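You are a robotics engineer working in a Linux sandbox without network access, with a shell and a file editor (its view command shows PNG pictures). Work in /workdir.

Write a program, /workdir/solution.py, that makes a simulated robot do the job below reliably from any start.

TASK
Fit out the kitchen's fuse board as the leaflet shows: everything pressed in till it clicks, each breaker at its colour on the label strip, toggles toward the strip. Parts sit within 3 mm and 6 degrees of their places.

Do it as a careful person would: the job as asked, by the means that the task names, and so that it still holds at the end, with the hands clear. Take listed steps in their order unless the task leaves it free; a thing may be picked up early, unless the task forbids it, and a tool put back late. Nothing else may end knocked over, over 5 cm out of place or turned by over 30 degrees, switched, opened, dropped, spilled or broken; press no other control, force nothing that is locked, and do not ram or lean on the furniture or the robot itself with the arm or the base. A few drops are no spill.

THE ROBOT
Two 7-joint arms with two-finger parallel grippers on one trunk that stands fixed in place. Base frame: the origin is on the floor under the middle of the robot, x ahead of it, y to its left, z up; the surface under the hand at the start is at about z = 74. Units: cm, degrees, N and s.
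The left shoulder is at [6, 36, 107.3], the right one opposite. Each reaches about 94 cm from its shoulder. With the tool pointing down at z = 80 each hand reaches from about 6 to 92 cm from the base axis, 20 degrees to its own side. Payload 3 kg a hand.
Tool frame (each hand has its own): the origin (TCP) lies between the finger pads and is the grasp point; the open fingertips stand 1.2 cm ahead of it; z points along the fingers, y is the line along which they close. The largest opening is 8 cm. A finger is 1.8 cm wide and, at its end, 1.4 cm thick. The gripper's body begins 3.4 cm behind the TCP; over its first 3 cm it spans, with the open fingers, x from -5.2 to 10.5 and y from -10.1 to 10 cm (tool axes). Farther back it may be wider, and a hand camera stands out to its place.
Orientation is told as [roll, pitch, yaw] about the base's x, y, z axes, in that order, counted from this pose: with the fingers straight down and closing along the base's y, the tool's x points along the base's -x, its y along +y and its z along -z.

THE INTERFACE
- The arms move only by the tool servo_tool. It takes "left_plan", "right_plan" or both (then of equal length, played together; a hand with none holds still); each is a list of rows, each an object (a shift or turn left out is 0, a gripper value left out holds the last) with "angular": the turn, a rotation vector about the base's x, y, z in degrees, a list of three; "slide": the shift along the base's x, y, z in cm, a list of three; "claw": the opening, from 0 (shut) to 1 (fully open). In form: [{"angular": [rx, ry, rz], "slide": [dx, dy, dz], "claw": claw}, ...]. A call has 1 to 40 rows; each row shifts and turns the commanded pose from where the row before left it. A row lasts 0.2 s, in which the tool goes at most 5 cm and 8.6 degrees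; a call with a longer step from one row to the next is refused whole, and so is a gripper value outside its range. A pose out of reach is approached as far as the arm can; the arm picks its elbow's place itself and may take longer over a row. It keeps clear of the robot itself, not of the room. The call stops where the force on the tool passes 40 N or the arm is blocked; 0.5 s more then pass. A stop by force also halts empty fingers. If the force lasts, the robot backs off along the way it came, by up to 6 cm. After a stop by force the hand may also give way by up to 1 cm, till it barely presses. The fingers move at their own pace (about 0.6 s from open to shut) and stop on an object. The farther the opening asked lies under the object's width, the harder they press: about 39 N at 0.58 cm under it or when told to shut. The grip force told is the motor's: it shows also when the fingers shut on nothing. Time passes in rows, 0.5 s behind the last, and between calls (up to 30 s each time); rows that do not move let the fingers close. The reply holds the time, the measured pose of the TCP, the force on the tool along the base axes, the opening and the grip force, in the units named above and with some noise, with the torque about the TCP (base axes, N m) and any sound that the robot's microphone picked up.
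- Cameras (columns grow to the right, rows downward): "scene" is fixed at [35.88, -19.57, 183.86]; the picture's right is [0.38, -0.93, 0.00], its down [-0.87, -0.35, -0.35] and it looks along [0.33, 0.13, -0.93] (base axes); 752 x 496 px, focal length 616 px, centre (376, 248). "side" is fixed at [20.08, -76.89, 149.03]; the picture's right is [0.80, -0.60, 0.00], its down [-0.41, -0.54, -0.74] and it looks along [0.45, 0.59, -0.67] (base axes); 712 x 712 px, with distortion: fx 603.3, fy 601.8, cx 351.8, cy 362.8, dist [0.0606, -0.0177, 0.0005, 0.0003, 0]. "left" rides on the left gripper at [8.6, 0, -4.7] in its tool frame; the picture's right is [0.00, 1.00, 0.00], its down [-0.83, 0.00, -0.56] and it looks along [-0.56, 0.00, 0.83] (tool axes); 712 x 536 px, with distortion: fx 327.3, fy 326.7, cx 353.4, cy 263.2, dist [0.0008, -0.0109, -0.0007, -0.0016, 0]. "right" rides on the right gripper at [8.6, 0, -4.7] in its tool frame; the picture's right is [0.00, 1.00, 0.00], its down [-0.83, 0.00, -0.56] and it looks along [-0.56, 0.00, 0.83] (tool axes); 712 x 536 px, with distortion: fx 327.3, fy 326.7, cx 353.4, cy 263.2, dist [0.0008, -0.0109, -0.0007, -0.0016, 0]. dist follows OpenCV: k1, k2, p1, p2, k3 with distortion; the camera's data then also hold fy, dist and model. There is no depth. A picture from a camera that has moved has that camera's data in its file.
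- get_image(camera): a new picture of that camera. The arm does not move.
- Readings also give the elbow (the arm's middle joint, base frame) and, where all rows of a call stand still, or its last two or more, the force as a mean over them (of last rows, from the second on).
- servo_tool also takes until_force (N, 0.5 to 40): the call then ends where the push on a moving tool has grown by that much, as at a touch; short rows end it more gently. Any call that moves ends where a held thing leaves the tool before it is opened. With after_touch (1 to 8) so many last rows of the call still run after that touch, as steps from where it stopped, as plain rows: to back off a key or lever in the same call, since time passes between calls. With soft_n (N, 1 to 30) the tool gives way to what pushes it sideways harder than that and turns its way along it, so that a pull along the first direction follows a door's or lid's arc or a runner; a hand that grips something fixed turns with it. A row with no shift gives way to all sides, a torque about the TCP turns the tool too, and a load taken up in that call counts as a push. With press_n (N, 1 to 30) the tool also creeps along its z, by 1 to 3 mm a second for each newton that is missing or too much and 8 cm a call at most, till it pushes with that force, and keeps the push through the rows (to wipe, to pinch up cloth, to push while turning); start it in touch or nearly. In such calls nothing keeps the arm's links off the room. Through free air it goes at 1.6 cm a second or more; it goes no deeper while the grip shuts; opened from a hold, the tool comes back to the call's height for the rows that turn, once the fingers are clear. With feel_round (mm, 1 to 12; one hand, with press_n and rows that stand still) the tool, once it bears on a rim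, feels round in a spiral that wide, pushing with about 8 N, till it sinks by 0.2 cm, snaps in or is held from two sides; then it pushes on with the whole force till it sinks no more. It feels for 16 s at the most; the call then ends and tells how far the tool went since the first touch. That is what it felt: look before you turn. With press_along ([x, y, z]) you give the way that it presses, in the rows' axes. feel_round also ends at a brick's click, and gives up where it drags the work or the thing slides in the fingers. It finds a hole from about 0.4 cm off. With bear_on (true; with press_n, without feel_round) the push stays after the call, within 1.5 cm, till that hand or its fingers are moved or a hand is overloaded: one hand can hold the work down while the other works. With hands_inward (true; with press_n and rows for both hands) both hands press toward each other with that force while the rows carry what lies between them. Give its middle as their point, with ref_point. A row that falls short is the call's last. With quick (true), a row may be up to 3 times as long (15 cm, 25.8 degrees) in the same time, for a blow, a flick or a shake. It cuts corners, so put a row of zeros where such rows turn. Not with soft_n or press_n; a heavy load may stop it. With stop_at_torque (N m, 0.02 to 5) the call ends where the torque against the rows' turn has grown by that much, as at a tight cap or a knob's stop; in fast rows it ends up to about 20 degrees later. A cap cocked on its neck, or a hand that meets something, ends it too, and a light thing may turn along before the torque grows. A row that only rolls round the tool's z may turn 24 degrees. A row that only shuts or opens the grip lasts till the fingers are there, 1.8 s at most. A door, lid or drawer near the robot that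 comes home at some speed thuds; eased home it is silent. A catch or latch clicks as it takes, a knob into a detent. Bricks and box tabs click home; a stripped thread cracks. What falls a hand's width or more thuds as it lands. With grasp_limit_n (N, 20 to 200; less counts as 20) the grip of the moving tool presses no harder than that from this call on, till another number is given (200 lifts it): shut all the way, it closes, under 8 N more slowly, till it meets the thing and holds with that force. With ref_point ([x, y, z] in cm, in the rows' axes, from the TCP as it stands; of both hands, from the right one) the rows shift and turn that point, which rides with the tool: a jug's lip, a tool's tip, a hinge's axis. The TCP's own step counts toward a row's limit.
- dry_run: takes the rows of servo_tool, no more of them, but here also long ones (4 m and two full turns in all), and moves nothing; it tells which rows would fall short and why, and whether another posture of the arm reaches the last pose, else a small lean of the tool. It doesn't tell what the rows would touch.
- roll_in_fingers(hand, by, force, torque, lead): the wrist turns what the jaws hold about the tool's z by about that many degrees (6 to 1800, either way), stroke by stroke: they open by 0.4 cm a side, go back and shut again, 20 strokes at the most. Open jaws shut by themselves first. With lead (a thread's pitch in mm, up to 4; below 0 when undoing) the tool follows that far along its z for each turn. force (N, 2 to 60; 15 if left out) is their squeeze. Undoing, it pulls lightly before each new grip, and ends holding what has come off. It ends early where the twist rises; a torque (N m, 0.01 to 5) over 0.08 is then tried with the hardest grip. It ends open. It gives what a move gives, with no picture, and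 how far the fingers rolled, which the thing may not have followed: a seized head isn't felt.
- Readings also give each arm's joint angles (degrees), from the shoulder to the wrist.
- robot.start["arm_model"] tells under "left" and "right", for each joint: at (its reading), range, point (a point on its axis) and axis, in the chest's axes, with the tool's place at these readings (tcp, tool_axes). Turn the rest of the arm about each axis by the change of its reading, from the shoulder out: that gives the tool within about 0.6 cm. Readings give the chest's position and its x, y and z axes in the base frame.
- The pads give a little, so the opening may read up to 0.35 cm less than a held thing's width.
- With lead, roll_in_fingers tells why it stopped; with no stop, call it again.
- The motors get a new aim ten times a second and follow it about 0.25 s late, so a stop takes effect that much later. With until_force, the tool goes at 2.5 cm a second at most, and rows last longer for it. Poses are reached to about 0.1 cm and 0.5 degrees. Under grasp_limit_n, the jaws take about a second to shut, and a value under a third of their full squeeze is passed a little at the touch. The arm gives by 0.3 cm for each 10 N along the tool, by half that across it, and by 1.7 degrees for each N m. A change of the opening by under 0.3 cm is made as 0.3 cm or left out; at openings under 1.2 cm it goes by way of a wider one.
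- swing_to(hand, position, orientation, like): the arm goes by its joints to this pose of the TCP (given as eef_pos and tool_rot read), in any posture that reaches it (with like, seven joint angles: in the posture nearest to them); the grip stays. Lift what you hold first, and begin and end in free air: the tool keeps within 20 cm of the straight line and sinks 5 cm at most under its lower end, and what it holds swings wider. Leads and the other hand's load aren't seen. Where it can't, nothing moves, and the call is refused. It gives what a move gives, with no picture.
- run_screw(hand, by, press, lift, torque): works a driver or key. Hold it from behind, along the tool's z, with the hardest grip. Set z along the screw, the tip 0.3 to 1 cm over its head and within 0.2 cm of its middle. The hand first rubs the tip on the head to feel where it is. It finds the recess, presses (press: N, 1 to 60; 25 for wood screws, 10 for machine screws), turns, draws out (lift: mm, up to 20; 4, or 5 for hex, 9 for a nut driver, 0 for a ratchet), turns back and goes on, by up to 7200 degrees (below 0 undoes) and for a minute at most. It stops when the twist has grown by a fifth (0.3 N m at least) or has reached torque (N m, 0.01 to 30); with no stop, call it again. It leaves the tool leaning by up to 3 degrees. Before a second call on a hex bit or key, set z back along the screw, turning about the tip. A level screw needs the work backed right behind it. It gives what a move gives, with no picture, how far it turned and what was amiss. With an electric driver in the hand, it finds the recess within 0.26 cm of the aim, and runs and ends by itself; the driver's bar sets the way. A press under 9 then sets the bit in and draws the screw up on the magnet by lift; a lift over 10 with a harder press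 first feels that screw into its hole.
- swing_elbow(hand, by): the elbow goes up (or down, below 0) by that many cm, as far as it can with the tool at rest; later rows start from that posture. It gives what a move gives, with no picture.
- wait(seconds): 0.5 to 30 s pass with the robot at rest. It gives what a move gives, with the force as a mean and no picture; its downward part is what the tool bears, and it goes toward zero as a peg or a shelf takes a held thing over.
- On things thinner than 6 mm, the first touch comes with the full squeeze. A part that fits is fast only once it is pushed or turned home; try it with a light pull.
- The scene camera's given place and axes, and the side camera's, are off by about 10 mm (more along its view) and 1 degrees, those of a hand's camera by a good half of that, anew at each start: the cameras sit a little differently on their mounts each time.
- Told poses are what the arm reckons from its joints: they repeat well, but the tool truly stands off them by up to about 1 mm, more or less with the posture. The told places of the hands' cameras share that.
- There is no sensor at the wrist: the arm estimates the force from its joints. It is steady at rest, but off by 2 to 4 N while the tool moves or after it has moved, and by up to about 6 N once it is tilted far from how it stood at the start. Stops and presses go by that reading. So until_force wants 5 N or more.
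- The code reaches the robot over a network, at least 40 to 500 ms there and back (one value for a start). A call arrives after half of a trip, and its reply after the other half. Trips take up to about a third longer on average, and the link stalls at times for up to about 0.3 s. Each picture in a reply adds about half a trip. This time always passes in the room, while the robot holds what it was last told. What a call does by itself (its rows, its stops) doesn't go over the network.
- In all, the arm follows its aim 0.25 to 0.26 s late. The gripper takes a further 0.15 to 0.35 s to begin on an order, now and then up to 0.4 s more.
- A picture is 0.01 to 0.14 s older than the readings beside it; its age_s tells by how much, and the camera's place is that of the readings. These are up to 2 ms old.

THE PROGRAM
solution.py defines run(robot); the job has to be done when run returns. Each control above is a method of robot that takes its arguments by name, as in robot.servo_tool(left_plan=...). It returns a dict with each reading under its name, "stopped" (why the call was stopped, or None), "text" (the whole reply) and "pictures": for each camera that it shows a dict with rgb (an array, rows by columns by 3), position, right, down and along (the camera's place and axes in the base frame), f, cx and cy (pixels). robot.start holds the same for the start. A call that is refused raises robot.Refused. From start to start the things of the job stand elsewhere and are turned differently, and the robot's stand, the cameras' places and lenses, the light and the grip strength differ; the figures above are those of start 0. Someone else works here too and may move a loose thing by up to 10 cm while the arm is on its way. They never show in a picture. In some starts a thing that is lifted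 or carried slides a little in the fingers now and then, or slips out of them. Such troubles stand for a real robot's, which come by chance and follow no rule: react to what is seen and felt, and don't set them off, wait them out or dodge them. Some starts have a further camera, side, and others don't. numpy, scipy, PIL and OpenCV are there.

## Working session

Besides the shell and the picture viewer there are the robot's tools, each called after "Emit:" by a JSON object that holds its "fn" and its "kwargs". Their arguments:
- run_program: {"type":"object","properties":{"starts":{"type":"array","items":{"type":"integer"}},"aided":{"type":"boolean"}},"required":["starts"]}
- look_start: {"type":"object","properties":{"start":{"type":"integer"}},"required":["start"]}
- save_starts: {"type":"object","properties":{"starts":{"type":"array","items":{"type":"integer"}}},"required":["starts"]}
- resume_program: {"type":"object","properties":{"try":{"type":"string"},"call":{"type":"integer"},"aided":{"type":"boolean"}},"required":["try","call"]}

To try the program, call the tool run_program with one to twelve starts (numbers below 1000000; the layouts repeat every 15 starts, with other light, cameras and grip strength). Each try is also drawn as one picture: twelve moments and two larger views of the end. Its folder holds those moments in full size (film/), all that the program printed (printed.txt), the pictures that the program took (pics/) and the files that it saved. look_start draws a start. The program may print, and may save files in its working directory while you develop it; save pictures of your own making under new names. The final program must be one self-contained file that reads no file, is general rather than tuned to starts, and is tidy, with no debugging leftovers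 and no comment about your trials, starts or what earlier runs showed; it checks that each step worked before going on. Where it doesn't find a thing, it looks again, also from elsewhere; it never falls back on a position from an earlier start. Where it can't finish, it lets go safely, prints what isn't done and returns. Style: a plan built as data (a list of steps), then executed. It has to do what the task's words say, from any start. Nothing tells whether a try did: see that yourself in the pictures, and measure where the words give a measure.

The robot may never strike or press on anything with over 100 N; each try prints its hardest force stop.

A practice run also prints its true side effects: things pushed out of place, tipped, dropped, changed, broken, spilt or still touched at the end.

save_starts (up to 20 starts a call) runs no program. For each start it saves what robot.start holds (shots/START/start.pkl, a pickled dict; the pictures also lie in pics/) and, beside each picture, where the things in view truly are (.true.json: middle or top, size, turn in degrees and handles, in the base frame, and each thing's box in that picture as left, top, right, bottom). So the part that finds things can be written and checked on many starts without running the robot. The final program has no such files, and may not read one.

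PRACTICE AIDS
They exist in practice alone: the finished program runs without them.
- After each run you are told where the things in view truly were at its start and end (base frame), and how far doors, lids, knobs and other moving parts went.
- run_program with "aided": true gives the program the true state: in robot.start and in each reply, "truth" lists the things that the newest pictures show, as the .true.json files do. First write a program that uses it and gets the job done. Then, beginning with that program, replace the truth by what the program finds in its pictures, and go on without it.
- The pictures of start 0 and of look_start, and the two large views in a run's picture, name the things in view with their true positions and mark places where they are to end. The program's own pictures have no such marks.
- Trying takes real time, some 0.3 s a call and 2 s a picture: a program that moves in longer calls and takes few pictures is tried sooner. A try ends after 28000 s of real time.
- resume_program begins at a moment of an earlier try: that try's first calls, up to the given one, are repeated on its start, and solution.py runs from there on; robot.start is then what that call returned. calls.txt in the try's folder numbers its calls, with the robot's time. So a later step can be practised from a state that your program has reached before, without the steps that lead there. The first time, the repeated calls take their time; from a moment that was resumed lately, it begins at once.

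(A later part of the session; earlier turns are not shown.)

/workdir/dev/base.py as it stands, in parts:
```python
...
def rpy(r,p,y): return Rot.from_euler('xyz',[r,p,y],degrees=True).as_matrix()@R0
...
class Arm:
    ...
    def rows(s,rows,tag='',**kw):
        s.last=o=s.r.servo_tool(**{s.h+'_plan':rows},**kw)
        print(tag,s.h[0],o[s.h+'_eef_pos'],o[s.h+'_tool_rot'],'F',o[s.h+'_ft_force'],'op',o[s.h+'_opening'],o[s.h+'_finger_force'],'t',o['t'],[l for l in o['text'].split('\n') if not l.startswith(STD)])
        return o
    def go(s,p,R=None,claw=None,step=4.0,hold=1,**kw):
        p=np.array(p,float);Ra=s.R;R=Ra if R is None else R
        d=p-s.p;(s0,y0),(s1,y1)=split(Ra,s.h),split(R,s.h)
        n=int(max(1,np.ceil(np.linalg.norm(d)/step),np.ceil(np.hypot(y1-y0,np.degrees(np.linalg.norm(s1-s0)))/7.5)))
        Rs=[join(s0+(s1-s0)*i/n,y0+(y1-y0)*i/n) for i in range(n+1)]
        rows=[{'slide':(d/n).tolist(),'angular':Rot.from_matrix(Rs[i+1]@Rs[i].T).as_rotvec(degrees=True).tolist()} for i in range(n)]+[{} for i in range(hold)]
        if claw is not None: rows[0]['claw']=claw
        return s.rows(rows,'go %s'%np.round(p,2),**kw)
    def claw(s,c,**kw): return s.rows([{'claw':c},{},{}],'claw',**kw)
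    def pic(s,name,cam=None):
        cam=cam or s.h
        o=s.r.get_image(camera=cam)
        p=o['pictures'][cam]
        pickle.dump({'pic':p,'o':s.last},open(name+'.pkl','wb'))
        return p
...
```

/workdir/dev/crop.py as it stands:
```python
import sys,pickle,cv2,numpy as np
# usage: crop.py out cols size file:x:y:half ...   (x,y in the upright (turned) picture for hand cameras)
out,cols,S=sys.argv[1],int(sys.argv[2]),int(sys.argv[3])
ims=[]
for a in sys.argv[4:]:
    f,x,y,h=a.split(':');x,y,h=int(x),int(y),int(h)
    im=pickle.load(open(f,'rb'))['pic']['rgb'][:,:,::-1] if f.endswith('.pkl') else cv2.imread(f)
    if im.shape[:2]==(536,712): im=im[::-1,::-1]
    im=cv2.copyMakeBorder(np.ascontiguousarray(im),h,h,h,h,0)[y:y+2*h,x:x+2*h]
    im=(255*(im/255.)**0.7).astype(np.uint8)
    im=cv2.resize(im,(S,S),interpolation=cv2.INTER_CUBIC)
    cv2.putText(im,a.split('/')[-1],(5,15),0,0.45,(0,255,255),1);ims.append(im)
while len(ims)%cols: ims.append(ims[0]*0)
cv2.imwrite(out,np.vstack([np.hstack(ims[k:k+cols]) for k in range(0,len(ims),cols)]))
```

View /workdir/v/a.png

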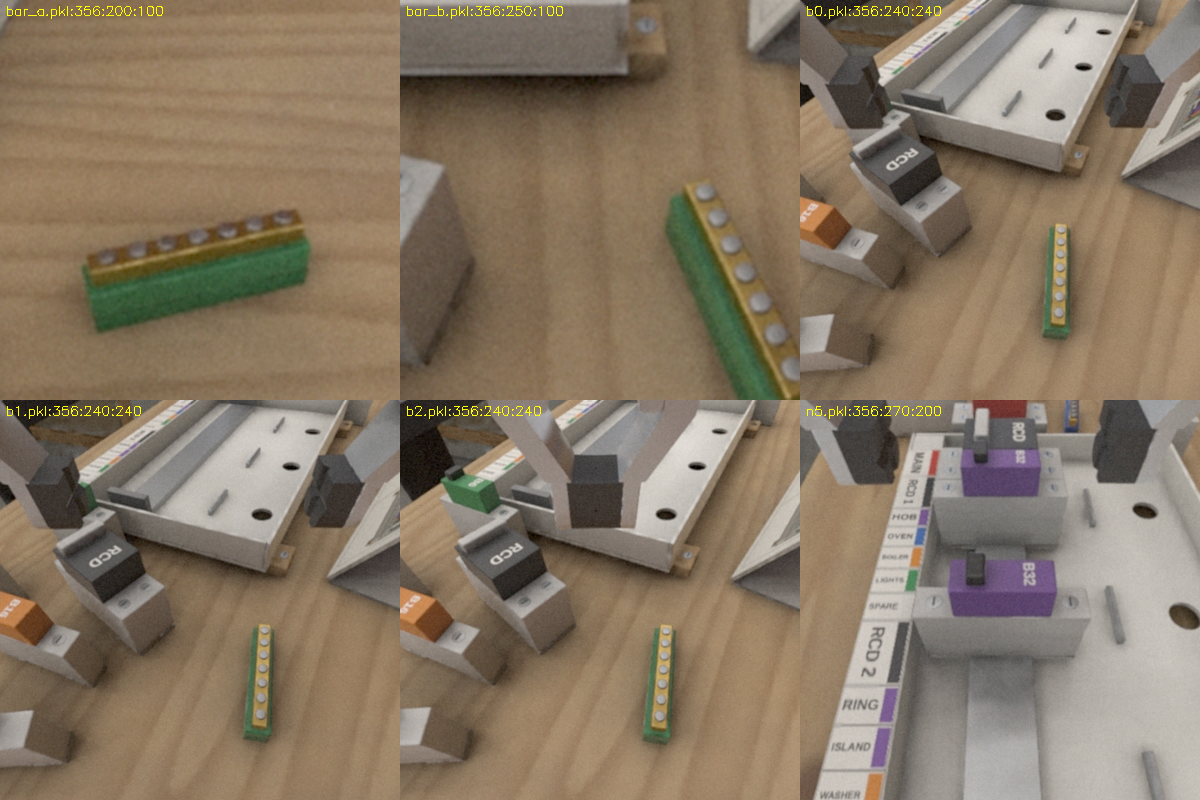

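```bash
cd /workdir; cat dev/base.py > solution.py; cat >> solution.py <<'EOF'
def tilted(psi,tilt):
    return rpy(0,0,psi)@Rot.from_euler('y',tilt,degrees=True).as_matrix()
def run(robot):
    L=Arm(robot,'left');A=Arm(robot,'right')
    X,Y=75.0,-17.0
    def fetch(A,x,y,z,R,op,name):
        A.go([x-8,y,90],R,claw=op);A.pic(name+'0')
        A.go([x,y,z+3],R);A.pic(name+'1')
        A.go([x,y,z],R,step=1,until_force=8)
        A.claw(0);A.pic(name+'2')
        A.go([x,y,z+5],R);A.go([x-8,y,90],R)
    def put(x,y,z,R,op,name,**kw):
        A.go([x-3,y,90],R);A.go([x,y,z+2.5],R);A.pic(name+'3a');A.go([x,y,z],R,step=1,until_force=6);A.go([x,y,z],R,until_force=6);A.pic(name+'3')
        A.rows([{'slide':[0,0,-.2]}]*8,'touch',until_force=5)
        A.rows([{}]*10,'press',press_n=30,press_along=[0,0,-1],**kw);A.pic(name+'4')
        A.claw(op);A.go(A.p+[0,0,4]);A.go([x-3,y,90],R);A.pic(name+'5')
    A.go([70,-43,92],tilted(180,15))
    fetch(A,88.7,-43,75.7,tilted(197,18),1,'b')
    A.go([55,-12,102],rpy(0,0,180));L.go([55,4,102],rpy(0,-56,-90));L.pic('b6')
    A.go([55,-12,102],tilted(90,18));L.go([55,-2,99]);L.pic('b7');L.go([55,4,100])
    A.go([55,-12,104],rpy(0,-50,90));L.go([55,-2,100]);L.pic('b8');L.go([55,4,100]);A.go([55,-14,104],rpy(0,0,90))
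    L.go([50,30,104],rpy(0,0,0))
    put(X+3.6,Y+10,78.2,tilted(180,18),1,'b',soft_n=3)
    A.go([55,-45,100],rpy(0,0,0))
    L.go([68,-5,98],rpy(0,0,-30));L.pic('d0')
    L.go([72,-5,94],rpy(0,0,-90));L.pic('d1')
    L.go([66,-10,96],rpy(0,20,0));L.pic('d2')
    L.go([70,-8,94],rpy(0,0,-140));L.pic('d3')
    fetch(L,79.3,8.6,76.0,rpy(0,0,-8),1,'e')
    L.go([59,-12,90],rpy(0,0,0));L.go([59,-12,77],rpy(0,0,0));L.rows([{'slide':[0,0,-.2]}]*8,'touch',until_force=5);L.claw(1);L.go([59,-12,90]);L.go([50,30,104],rpy(0,0,0))
    A.go([62,-12,92],rpy(0,0,90))
    fetch(A,59,-12,76.0,rpy(0,0,90),.45,'f')
    put(X+3.6-.1,Y+.2,78.5,rpy(0,0,90),.4,'f',soft_n=3)
EOF
```

```text
(no output)
```

Emit:
{"fn": "run_program", "kwargs": {"starts": [1]}}

```text
start 1: the program ran to its end; ended at 148 s after 83 calls; force stops 0; side effects: none; picture: runs/007_start1/film.png
truly, at the start (base frame, cm): cable grommet middle [81.8, 25.2, 74.8], turned -105.0 degrees; cable grommet middle [72.0, -64.5, 74.8], turned -126.0 degrees; cable grommet middle [89.7, -56.6, 74.8], turned -74.0 degrees; green earth bar middle [88.7, -43.0, 75.2], turned -73.0 degrees; blue neutral bar middle [79.3, 8.6, 75.2], turned -98.0 degrees; blue neutral bar middle [84.1, 18.2, 75.2], turned -62.0 degrees; red main switch middle [71.5, 2.3, 77.6], turned -90.0 degrees; black trip switch middle [64.0, 8.3, 77.6], turned -85.0 degrees; purple breaker middle [63.9, -44.8, 77.6], turned -85.0 degrees; blue breaker middle [63.9, 18.3, 77.6], turned -67.0 degrees; orange breaker middle [74.6, -47.4, 77.6], turned -85.0 degrees; green breaker middle [74.4, 18.1, 77.6], turned -116.0 degrees; white blank middle [70.2, 31.9, 77.3], turned -80.0 degrees; black trip switch middle [76.9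, -41.7, 77.6], turned -107.0 degrees; purple breaker middle [63.0, 13.0, 77.6], turned -90.0 degrees; purple breaker middle [64.6, -53.3, 77.6], turned -88.0 degrees
truly, at the end (base frame, cm): cable grommet middle [81.8, 25.2, 74.8], turned -105.0 degrees; cable grommet middle [72.0, -64.5, 74.8], turned -126.0 degrees; cable grommet middle [89.7, -56.6, 74.8], turned -74.0 degrees; green earth bar middle [78.6, -7.0, 76.8], turned -90.0 degrees; blue neutral bar middle [78.6, -16.7, 77.2], turned -91.0 degrees; blue neutral bar middle [84.1, 18.2, 75.2], turned -62.0 degrees; red main switch middle [71.5, 2.3, 77.6], turned -90.0 degrees; black trip switch middle [64.0, 8.3, 77.6], turned -85.0 degrees; purple breaker middle [63.9, -44.8, 77.6], turned -85.0 degrees; blue breaker middle [63.9, 18.3, 77.6], turned -67.0 degrees; orange breaker middle [74.6, -47.4, 77.6], turned -85.0 degrees; green breaker middle [74.4, 18.1, 77.6], turned -116.0 degrees; white blank middle [70.2, 31.9, 77.3], turned -80.0 degrees; black trip switch middle [76.9, -41.7, 77.6], turned -107.0 degrees; purple breaker middle [63.0, 13.0, 77.6], turned -90.0 degrees; purple breaker middle [64.6, -53.3, 77.6], turned -88.0 degrees
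 t 102.2 []
go [ 59. -12.  77.] l [59.05, -12.04, 77.04] [0.1, -0.2, -0.1] F [0.3, 1.7, -0.7] op 6.93 45.6 t 104.0 []
touch l [59.05, -12.07, 75.96] [-0.1, -0.2, -0.1] F [-0.2, 1.2, 0.1] op 6.93 45.1 t 106.4 ["stopped in row 8 (left hand): the force on the tool changed by as much as was asked; the commanded pose now lies on the row's line, as far along as the tool got"]
claw l [59.05, -12.07, 75.96] [-0.1, -0.1, -0.1] F [0.0, 1.0, -0.3] op 8.01 0.0 t 108.0 []
go [ 59. -12.  90.] l [58.97, -11.91, 90.04] [-0.1, -0.1, -0.1] F [-1.3, 1.4, -0.6] op 8.01 0.1 t 109.9 []
go [ 50.  30. 104.] l [50.0, 30.0, 103.94] [0.0, 0.0, -0.1] F [0.0, 1.1, 0.1] op 8.01 0.0 t 113.3 []
go [ 62. -12.  92.] r [62.05, -12.0, 91.94] [-0.2, -0.1, 90.1] F [0.5, -1.2, -2.0] op 8.01 0.1 t 116.9 []
go [ 51. -12.  90.] r [50.99, -12.07, 89.98] [0.2, 0.1, 90.0] F [1.1, 0.4, -3.5] op 3.57 0.1 t 118.5 []
go [ 59. -12.  79.] r [58.89, -11.95, 78.94] [0.1, 0.2, 90.0] F [-1.4, -2.7, -2.8] op 3.57 0.0 t 120.7 []
go [ 59. -12.  76.] r [59.07, -11.97, 76.0] [0.0, -0.3, 89.9] F [0.2, 0.3, -1.6] op 3.57 0.1 t 123.5 []
claw r [59.06, -11.97, 76.01] [0.0, -0.3, 89.9] F [0.0, 0.2, -1.3] op 1.29 44.3 t 125.5 []
go [ 59. -12.  81.] r [59.04, -12.06, 81.05] [-0.1, 0.2, 89.9] F [-0.1, 0.7, -0.9] op 1.29 45.4 t 127.3 []
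go [ 51. -12.  90.] r [51.0, -11.93, 89.96] [0.0, 0.1, 90.0] F [-0.1, 0.0, -2.5] op 1.29 44.8 t 129.1 []
go [ 75.5 -16.8  90. ] r [75.49, -16.88, 90.06] [-0.1, 0.1, 90.1] F [-0.2, -0.2, -0.6] op 1.29 45.1 t 131.5 []
go [ 78.5 -16.8  81. ] r [78.53, -16.72, 80.94] [0.1, 0.1, 90.1] F [-0.2, -0.3, -2.0] op 1.29 45.0 t 133.1 []
go [ 78.5 -16.8  78.5] r [78.48, -16.84, 78.56] [-0.1, -0.4, 90.0] F [-1.5, -0.5, -2.2] op 1.29 45.1 t 135.5 []
go [ 78.5 -16.8  78.5] r [78.48, -16.81, 78.56] [0.0, 0.1, 90.0] F [-1.5, -0.3, -2.4] op 1.29 45.0 t 136.7 []
touch r [78.46, -16.81, 78.19] [0.0, 0.1, 90.0] F [-1.9, 0.6, -1.3] op 1.29 45.0 t 138.7 ["stopped in row 4 (right hand): the force on the tool changed by as much as was asked; the commanded pose now lies on the row's line, as far along as the tool got"]
press r [78.6, -16.62, 77.87] [-0.3, 3.3, 89.7] F [-4.9, -0.5, 29.2] op 1.32 44.9 t 141.5 []
claw r [78.6, -16.61, 77.89] [-0.3, 3.2, 89.7] F [-0.9, -0.9, -1.5] op 3.21 0.0 t 144.7 []
go [ 78.6  -16.61  81.89] r [78.18, -16.81, 79.84] [0.4, 3.6, 89.8] F [-1.3, -1.2, -2.7] op 3.21 0.0 t 145.9 []
go [ 75.5 -16.8  90. ] r [75.47, -16.83, 90.01] [-0.1, -0.2, 89.8] F [-0.6, -0.9, -3.8] op 3.21 0.0 t 147.5 []
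```

```bash
cd /workdir; R=runs/007_start1; cut -c1-230 $R/printed.txt | sed -n '2,6p;17,26p' | sed 's/the commanded pose.*//'; python3 dev/crop.py v/a.png 3 400 $R/b6.pkl:356:230:50 $R/b7.pkl:356:190:100 $R/b8.pkl:356:215:100 $R/b3a.pkl:356:180:240 $R/f3.pkl:356:180:180 $R/f5.pkl:356:250:130
```

```text
go [ 80.7 -43.   90. ] r [80.69, -43.12, 90.02] [-0.3, 17.9, -163.3] F [-1.1, -1.1, 0.0] op 8.01 0.0 t 7.5 []
go [ 88.7 -43.   78.7] r [88.69, -43.0, 78.6] [0.2, 17.9, -162.8] F [1.7, -0.7, 0.9] op 8.01 0.1 t 9.8 []
go [ 88.7 -43.   75.7] r [88.74, -42.95, 75.74] [-0.3, 18.3, -163.1] F [0.5, -0.8, 0.1] op 8.01 0.1 t 12.4 []
claw r [88.74, -42.97, 75.74] [-0.2, 18.3, -163.0] F [0.7, -0.9, -0.1] op 6.93 45.0 t 14.4 []
go [ 88.7 -43.   80.7] r [88.64, -42.98, 80.74] [0.2, 18.1, -162.9] F [0.4, -0.1, -0.3] op 6.93 44.9 t 16.3 []
go [ 50.  30. 104.] l [50.08, 30.02, 103.97] [-0.3, -0.1, 0.0] F [0.4, 1.1, -0.4] op 8.01 0.0 t 45.2 []
go [75.6 -7.  90. ] r [75.72, -7.06, 89.99] [0.0, 18.1, -180.0] F [0.9, 0.5, 0.5] op 6.93 45.2 t 48.9 []
go [78.6 -7.  80.7] r [78.54, -6.99, 80.59] [0.0, 18.1, 180.0] F [-0.2, 0.7, 0.6] op 6.93 45.1 t 50.6 []
go [78.6 -7.  78.2] r [78.62, -6.99, 78.29] [-0.1, 17.6, 179.9] F [0.6, 0.7, -0.8] op 6.93 45.2 t 52.9 []
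go [78.6 -7.  78.2] r [78.57, -7.05, 78.19] [0.0, 18.1, 179.9] F [-0.2, 0.3, -0.7] op 6.93 45.1 t 54.1 []
touch r [78.68, -7.02, 77.39] [0.0, 18.1, 179.9] F [1.0, -0.1, 0.8] op 6.93 44.4 t 56.5 ["stopped in row 6 (right hand): the force on the tool changed by as much as was asked; 
press r [78.66, -7.06, 77.26] [-0.1, 18.4, 180.0] F [1.8, -0.2, 27.5] op 6.93 45.4 t 59.3 ['heard: snap']
claw r [78.74, -7.06, 77.18] [-0.1, 18.4, 180.0] F [0.3, 0.0, 1.2] op 8.01 0.1 t 62.0 []
go [78.74 -7.06 81.18] r [78.24, -7.25, 79.33] [0.3, 17.4, -179.9] F [1.2, 1.2, -0.9] op 8.01 0.1 t 63.2 []
go [75.6 -7.  90. ] r [75.63, -7.05, 89.95] [0.3, 18.1, -179.9] F [0.4, 1.1, 0.4] op 8.01 0.2 t 64.7 []
```

View /workdir/v/a.png

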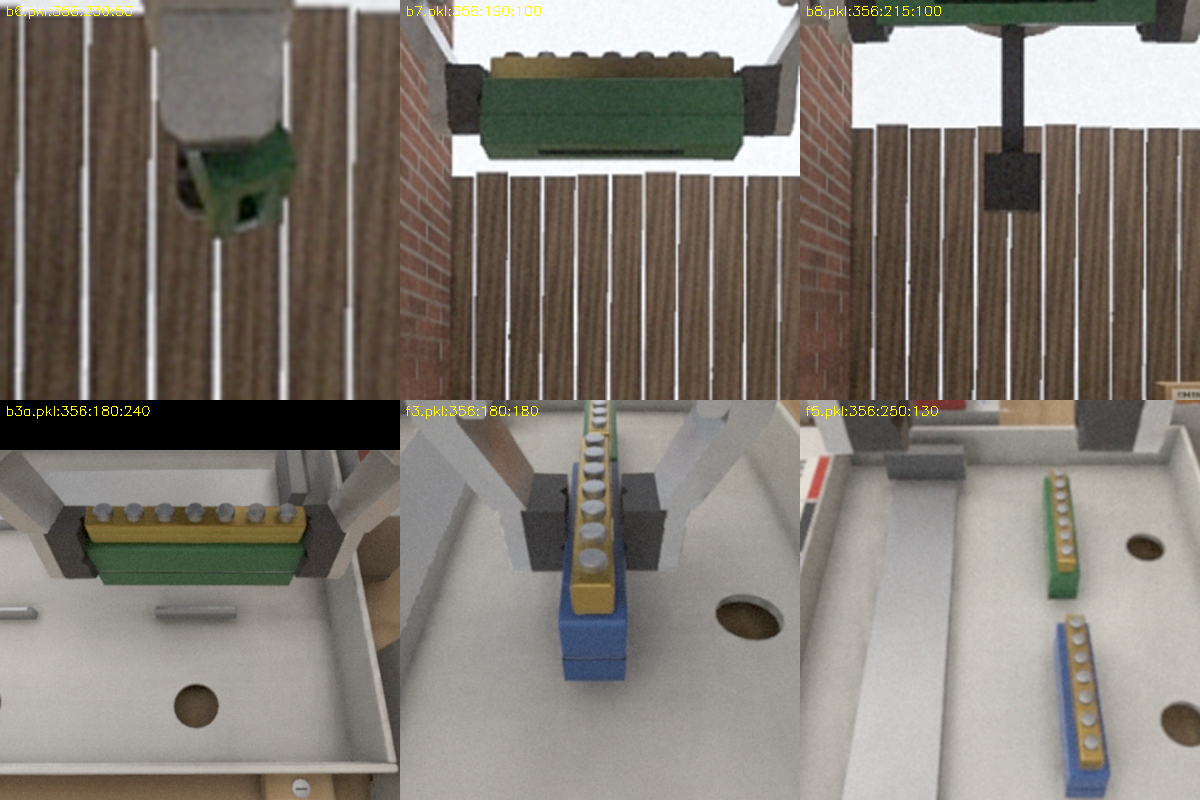

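```bash
cd /workdir; cat dev/base.py > solution.py; cat >> solution.py <<'EOF'
def run(robot):
    A=Arm(robot,'right')
    th=robot.start['truth']
    th=th['things'] if isinstance(th,dict) else th
    mods=[t for t in th if t['size'][1]>8 and t['centre'][1]<-30]
    def truth():
        t=robot.get_image(camera='scene')['truth']
        return t['things'] if isinstance(t,dict) else t
    for rnd in range(3):
        for m in mods:
            x,y,_=m['centre'];R=rpy(0,0,m['yaw']+180)
            A.go([x,y,90],R,claw=.8)
            now=min((t for t in truth() if t['name']==m['name']),key=lambda t:np.hypot(t['centre'][0]-x,t['centre'][1]-y))
            if np.hypot(now['centre'][0]-x,now['centre'][1]-y)>.8: print('EVENT moved',m['centre'],now)
            if now['tilt']>5: continue
            m.update(now);x,y,_=m['centre'];R=rpy(0,0,m['yaw']+180)
            A.go([x,y,90],R);A.go([x,y,80.3],R);A.claw(0);p0=A.p
            A.go([x,y,90],R);A.go([62,-17,90],R);
            T=truth();q=A.p
            now=min((t for t in T if t['name']==m['name']),key=lambda t:np.linalg.norm(np.array(t['centre'])-q))
            d=np.array(now['centre'])-q-(np.array(m['centre'])-p0)
            print('EVENT' if np.linalg.norm(d)>.25 or now['tilt']>1 else 'fine',rnd,m['name'],d.round(2),now['tilt'],now['yaw'],now['centre'],A.last['right_opening'])
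            if A.last['right_opening']<3: 
                A.claw(.8);continue
            A.go([x,y,90],R);A.go([x,y,81.3],R);A.rows([{'slide':[0,0,-.3]}]*6,'touch',until_force=6);A.claw(.8);A.go([x,y,90],R)
    m=[m for m in mods if 'black' in m['name']][0]
    x,y,_=m['centre'];R=rpy(0,0,m['yaw']+180)
    A.go([x,y,90],R);A.go([x,y,80.3],R);A.claw(0);A.go([x,y,90],R);R=rpy(0,0,90)
    A.go([71.5,-20.6,90],R);A.go([71.5,-20.6,82.9],R);A.rows([{'slide':[0,0,-.2]}]*8,'touch',until_force=5)
    for f in (10,15,20,25,30):
        o=A.rows([{}]*8,'PRESS %d'%f,press_n=f,press_along=[0,0,-1],soft_n=3)
        if 'snap' in o['text']: break
    A.rows([{}]*3,'PRESS still');A.rows([{'slide':[0,0,.5]},{},{}],'PRESS up');A.rows([{'slide':[0,0,.3]}]*10,'PRESS pull',until_force=8);A.rows([{}]*3,'PRESS still')
    A.claw(.75);A.rows([{'slide':[0,0,4]},{},{}],'PRESS up4')
EOF
```

```text
(no output)
```

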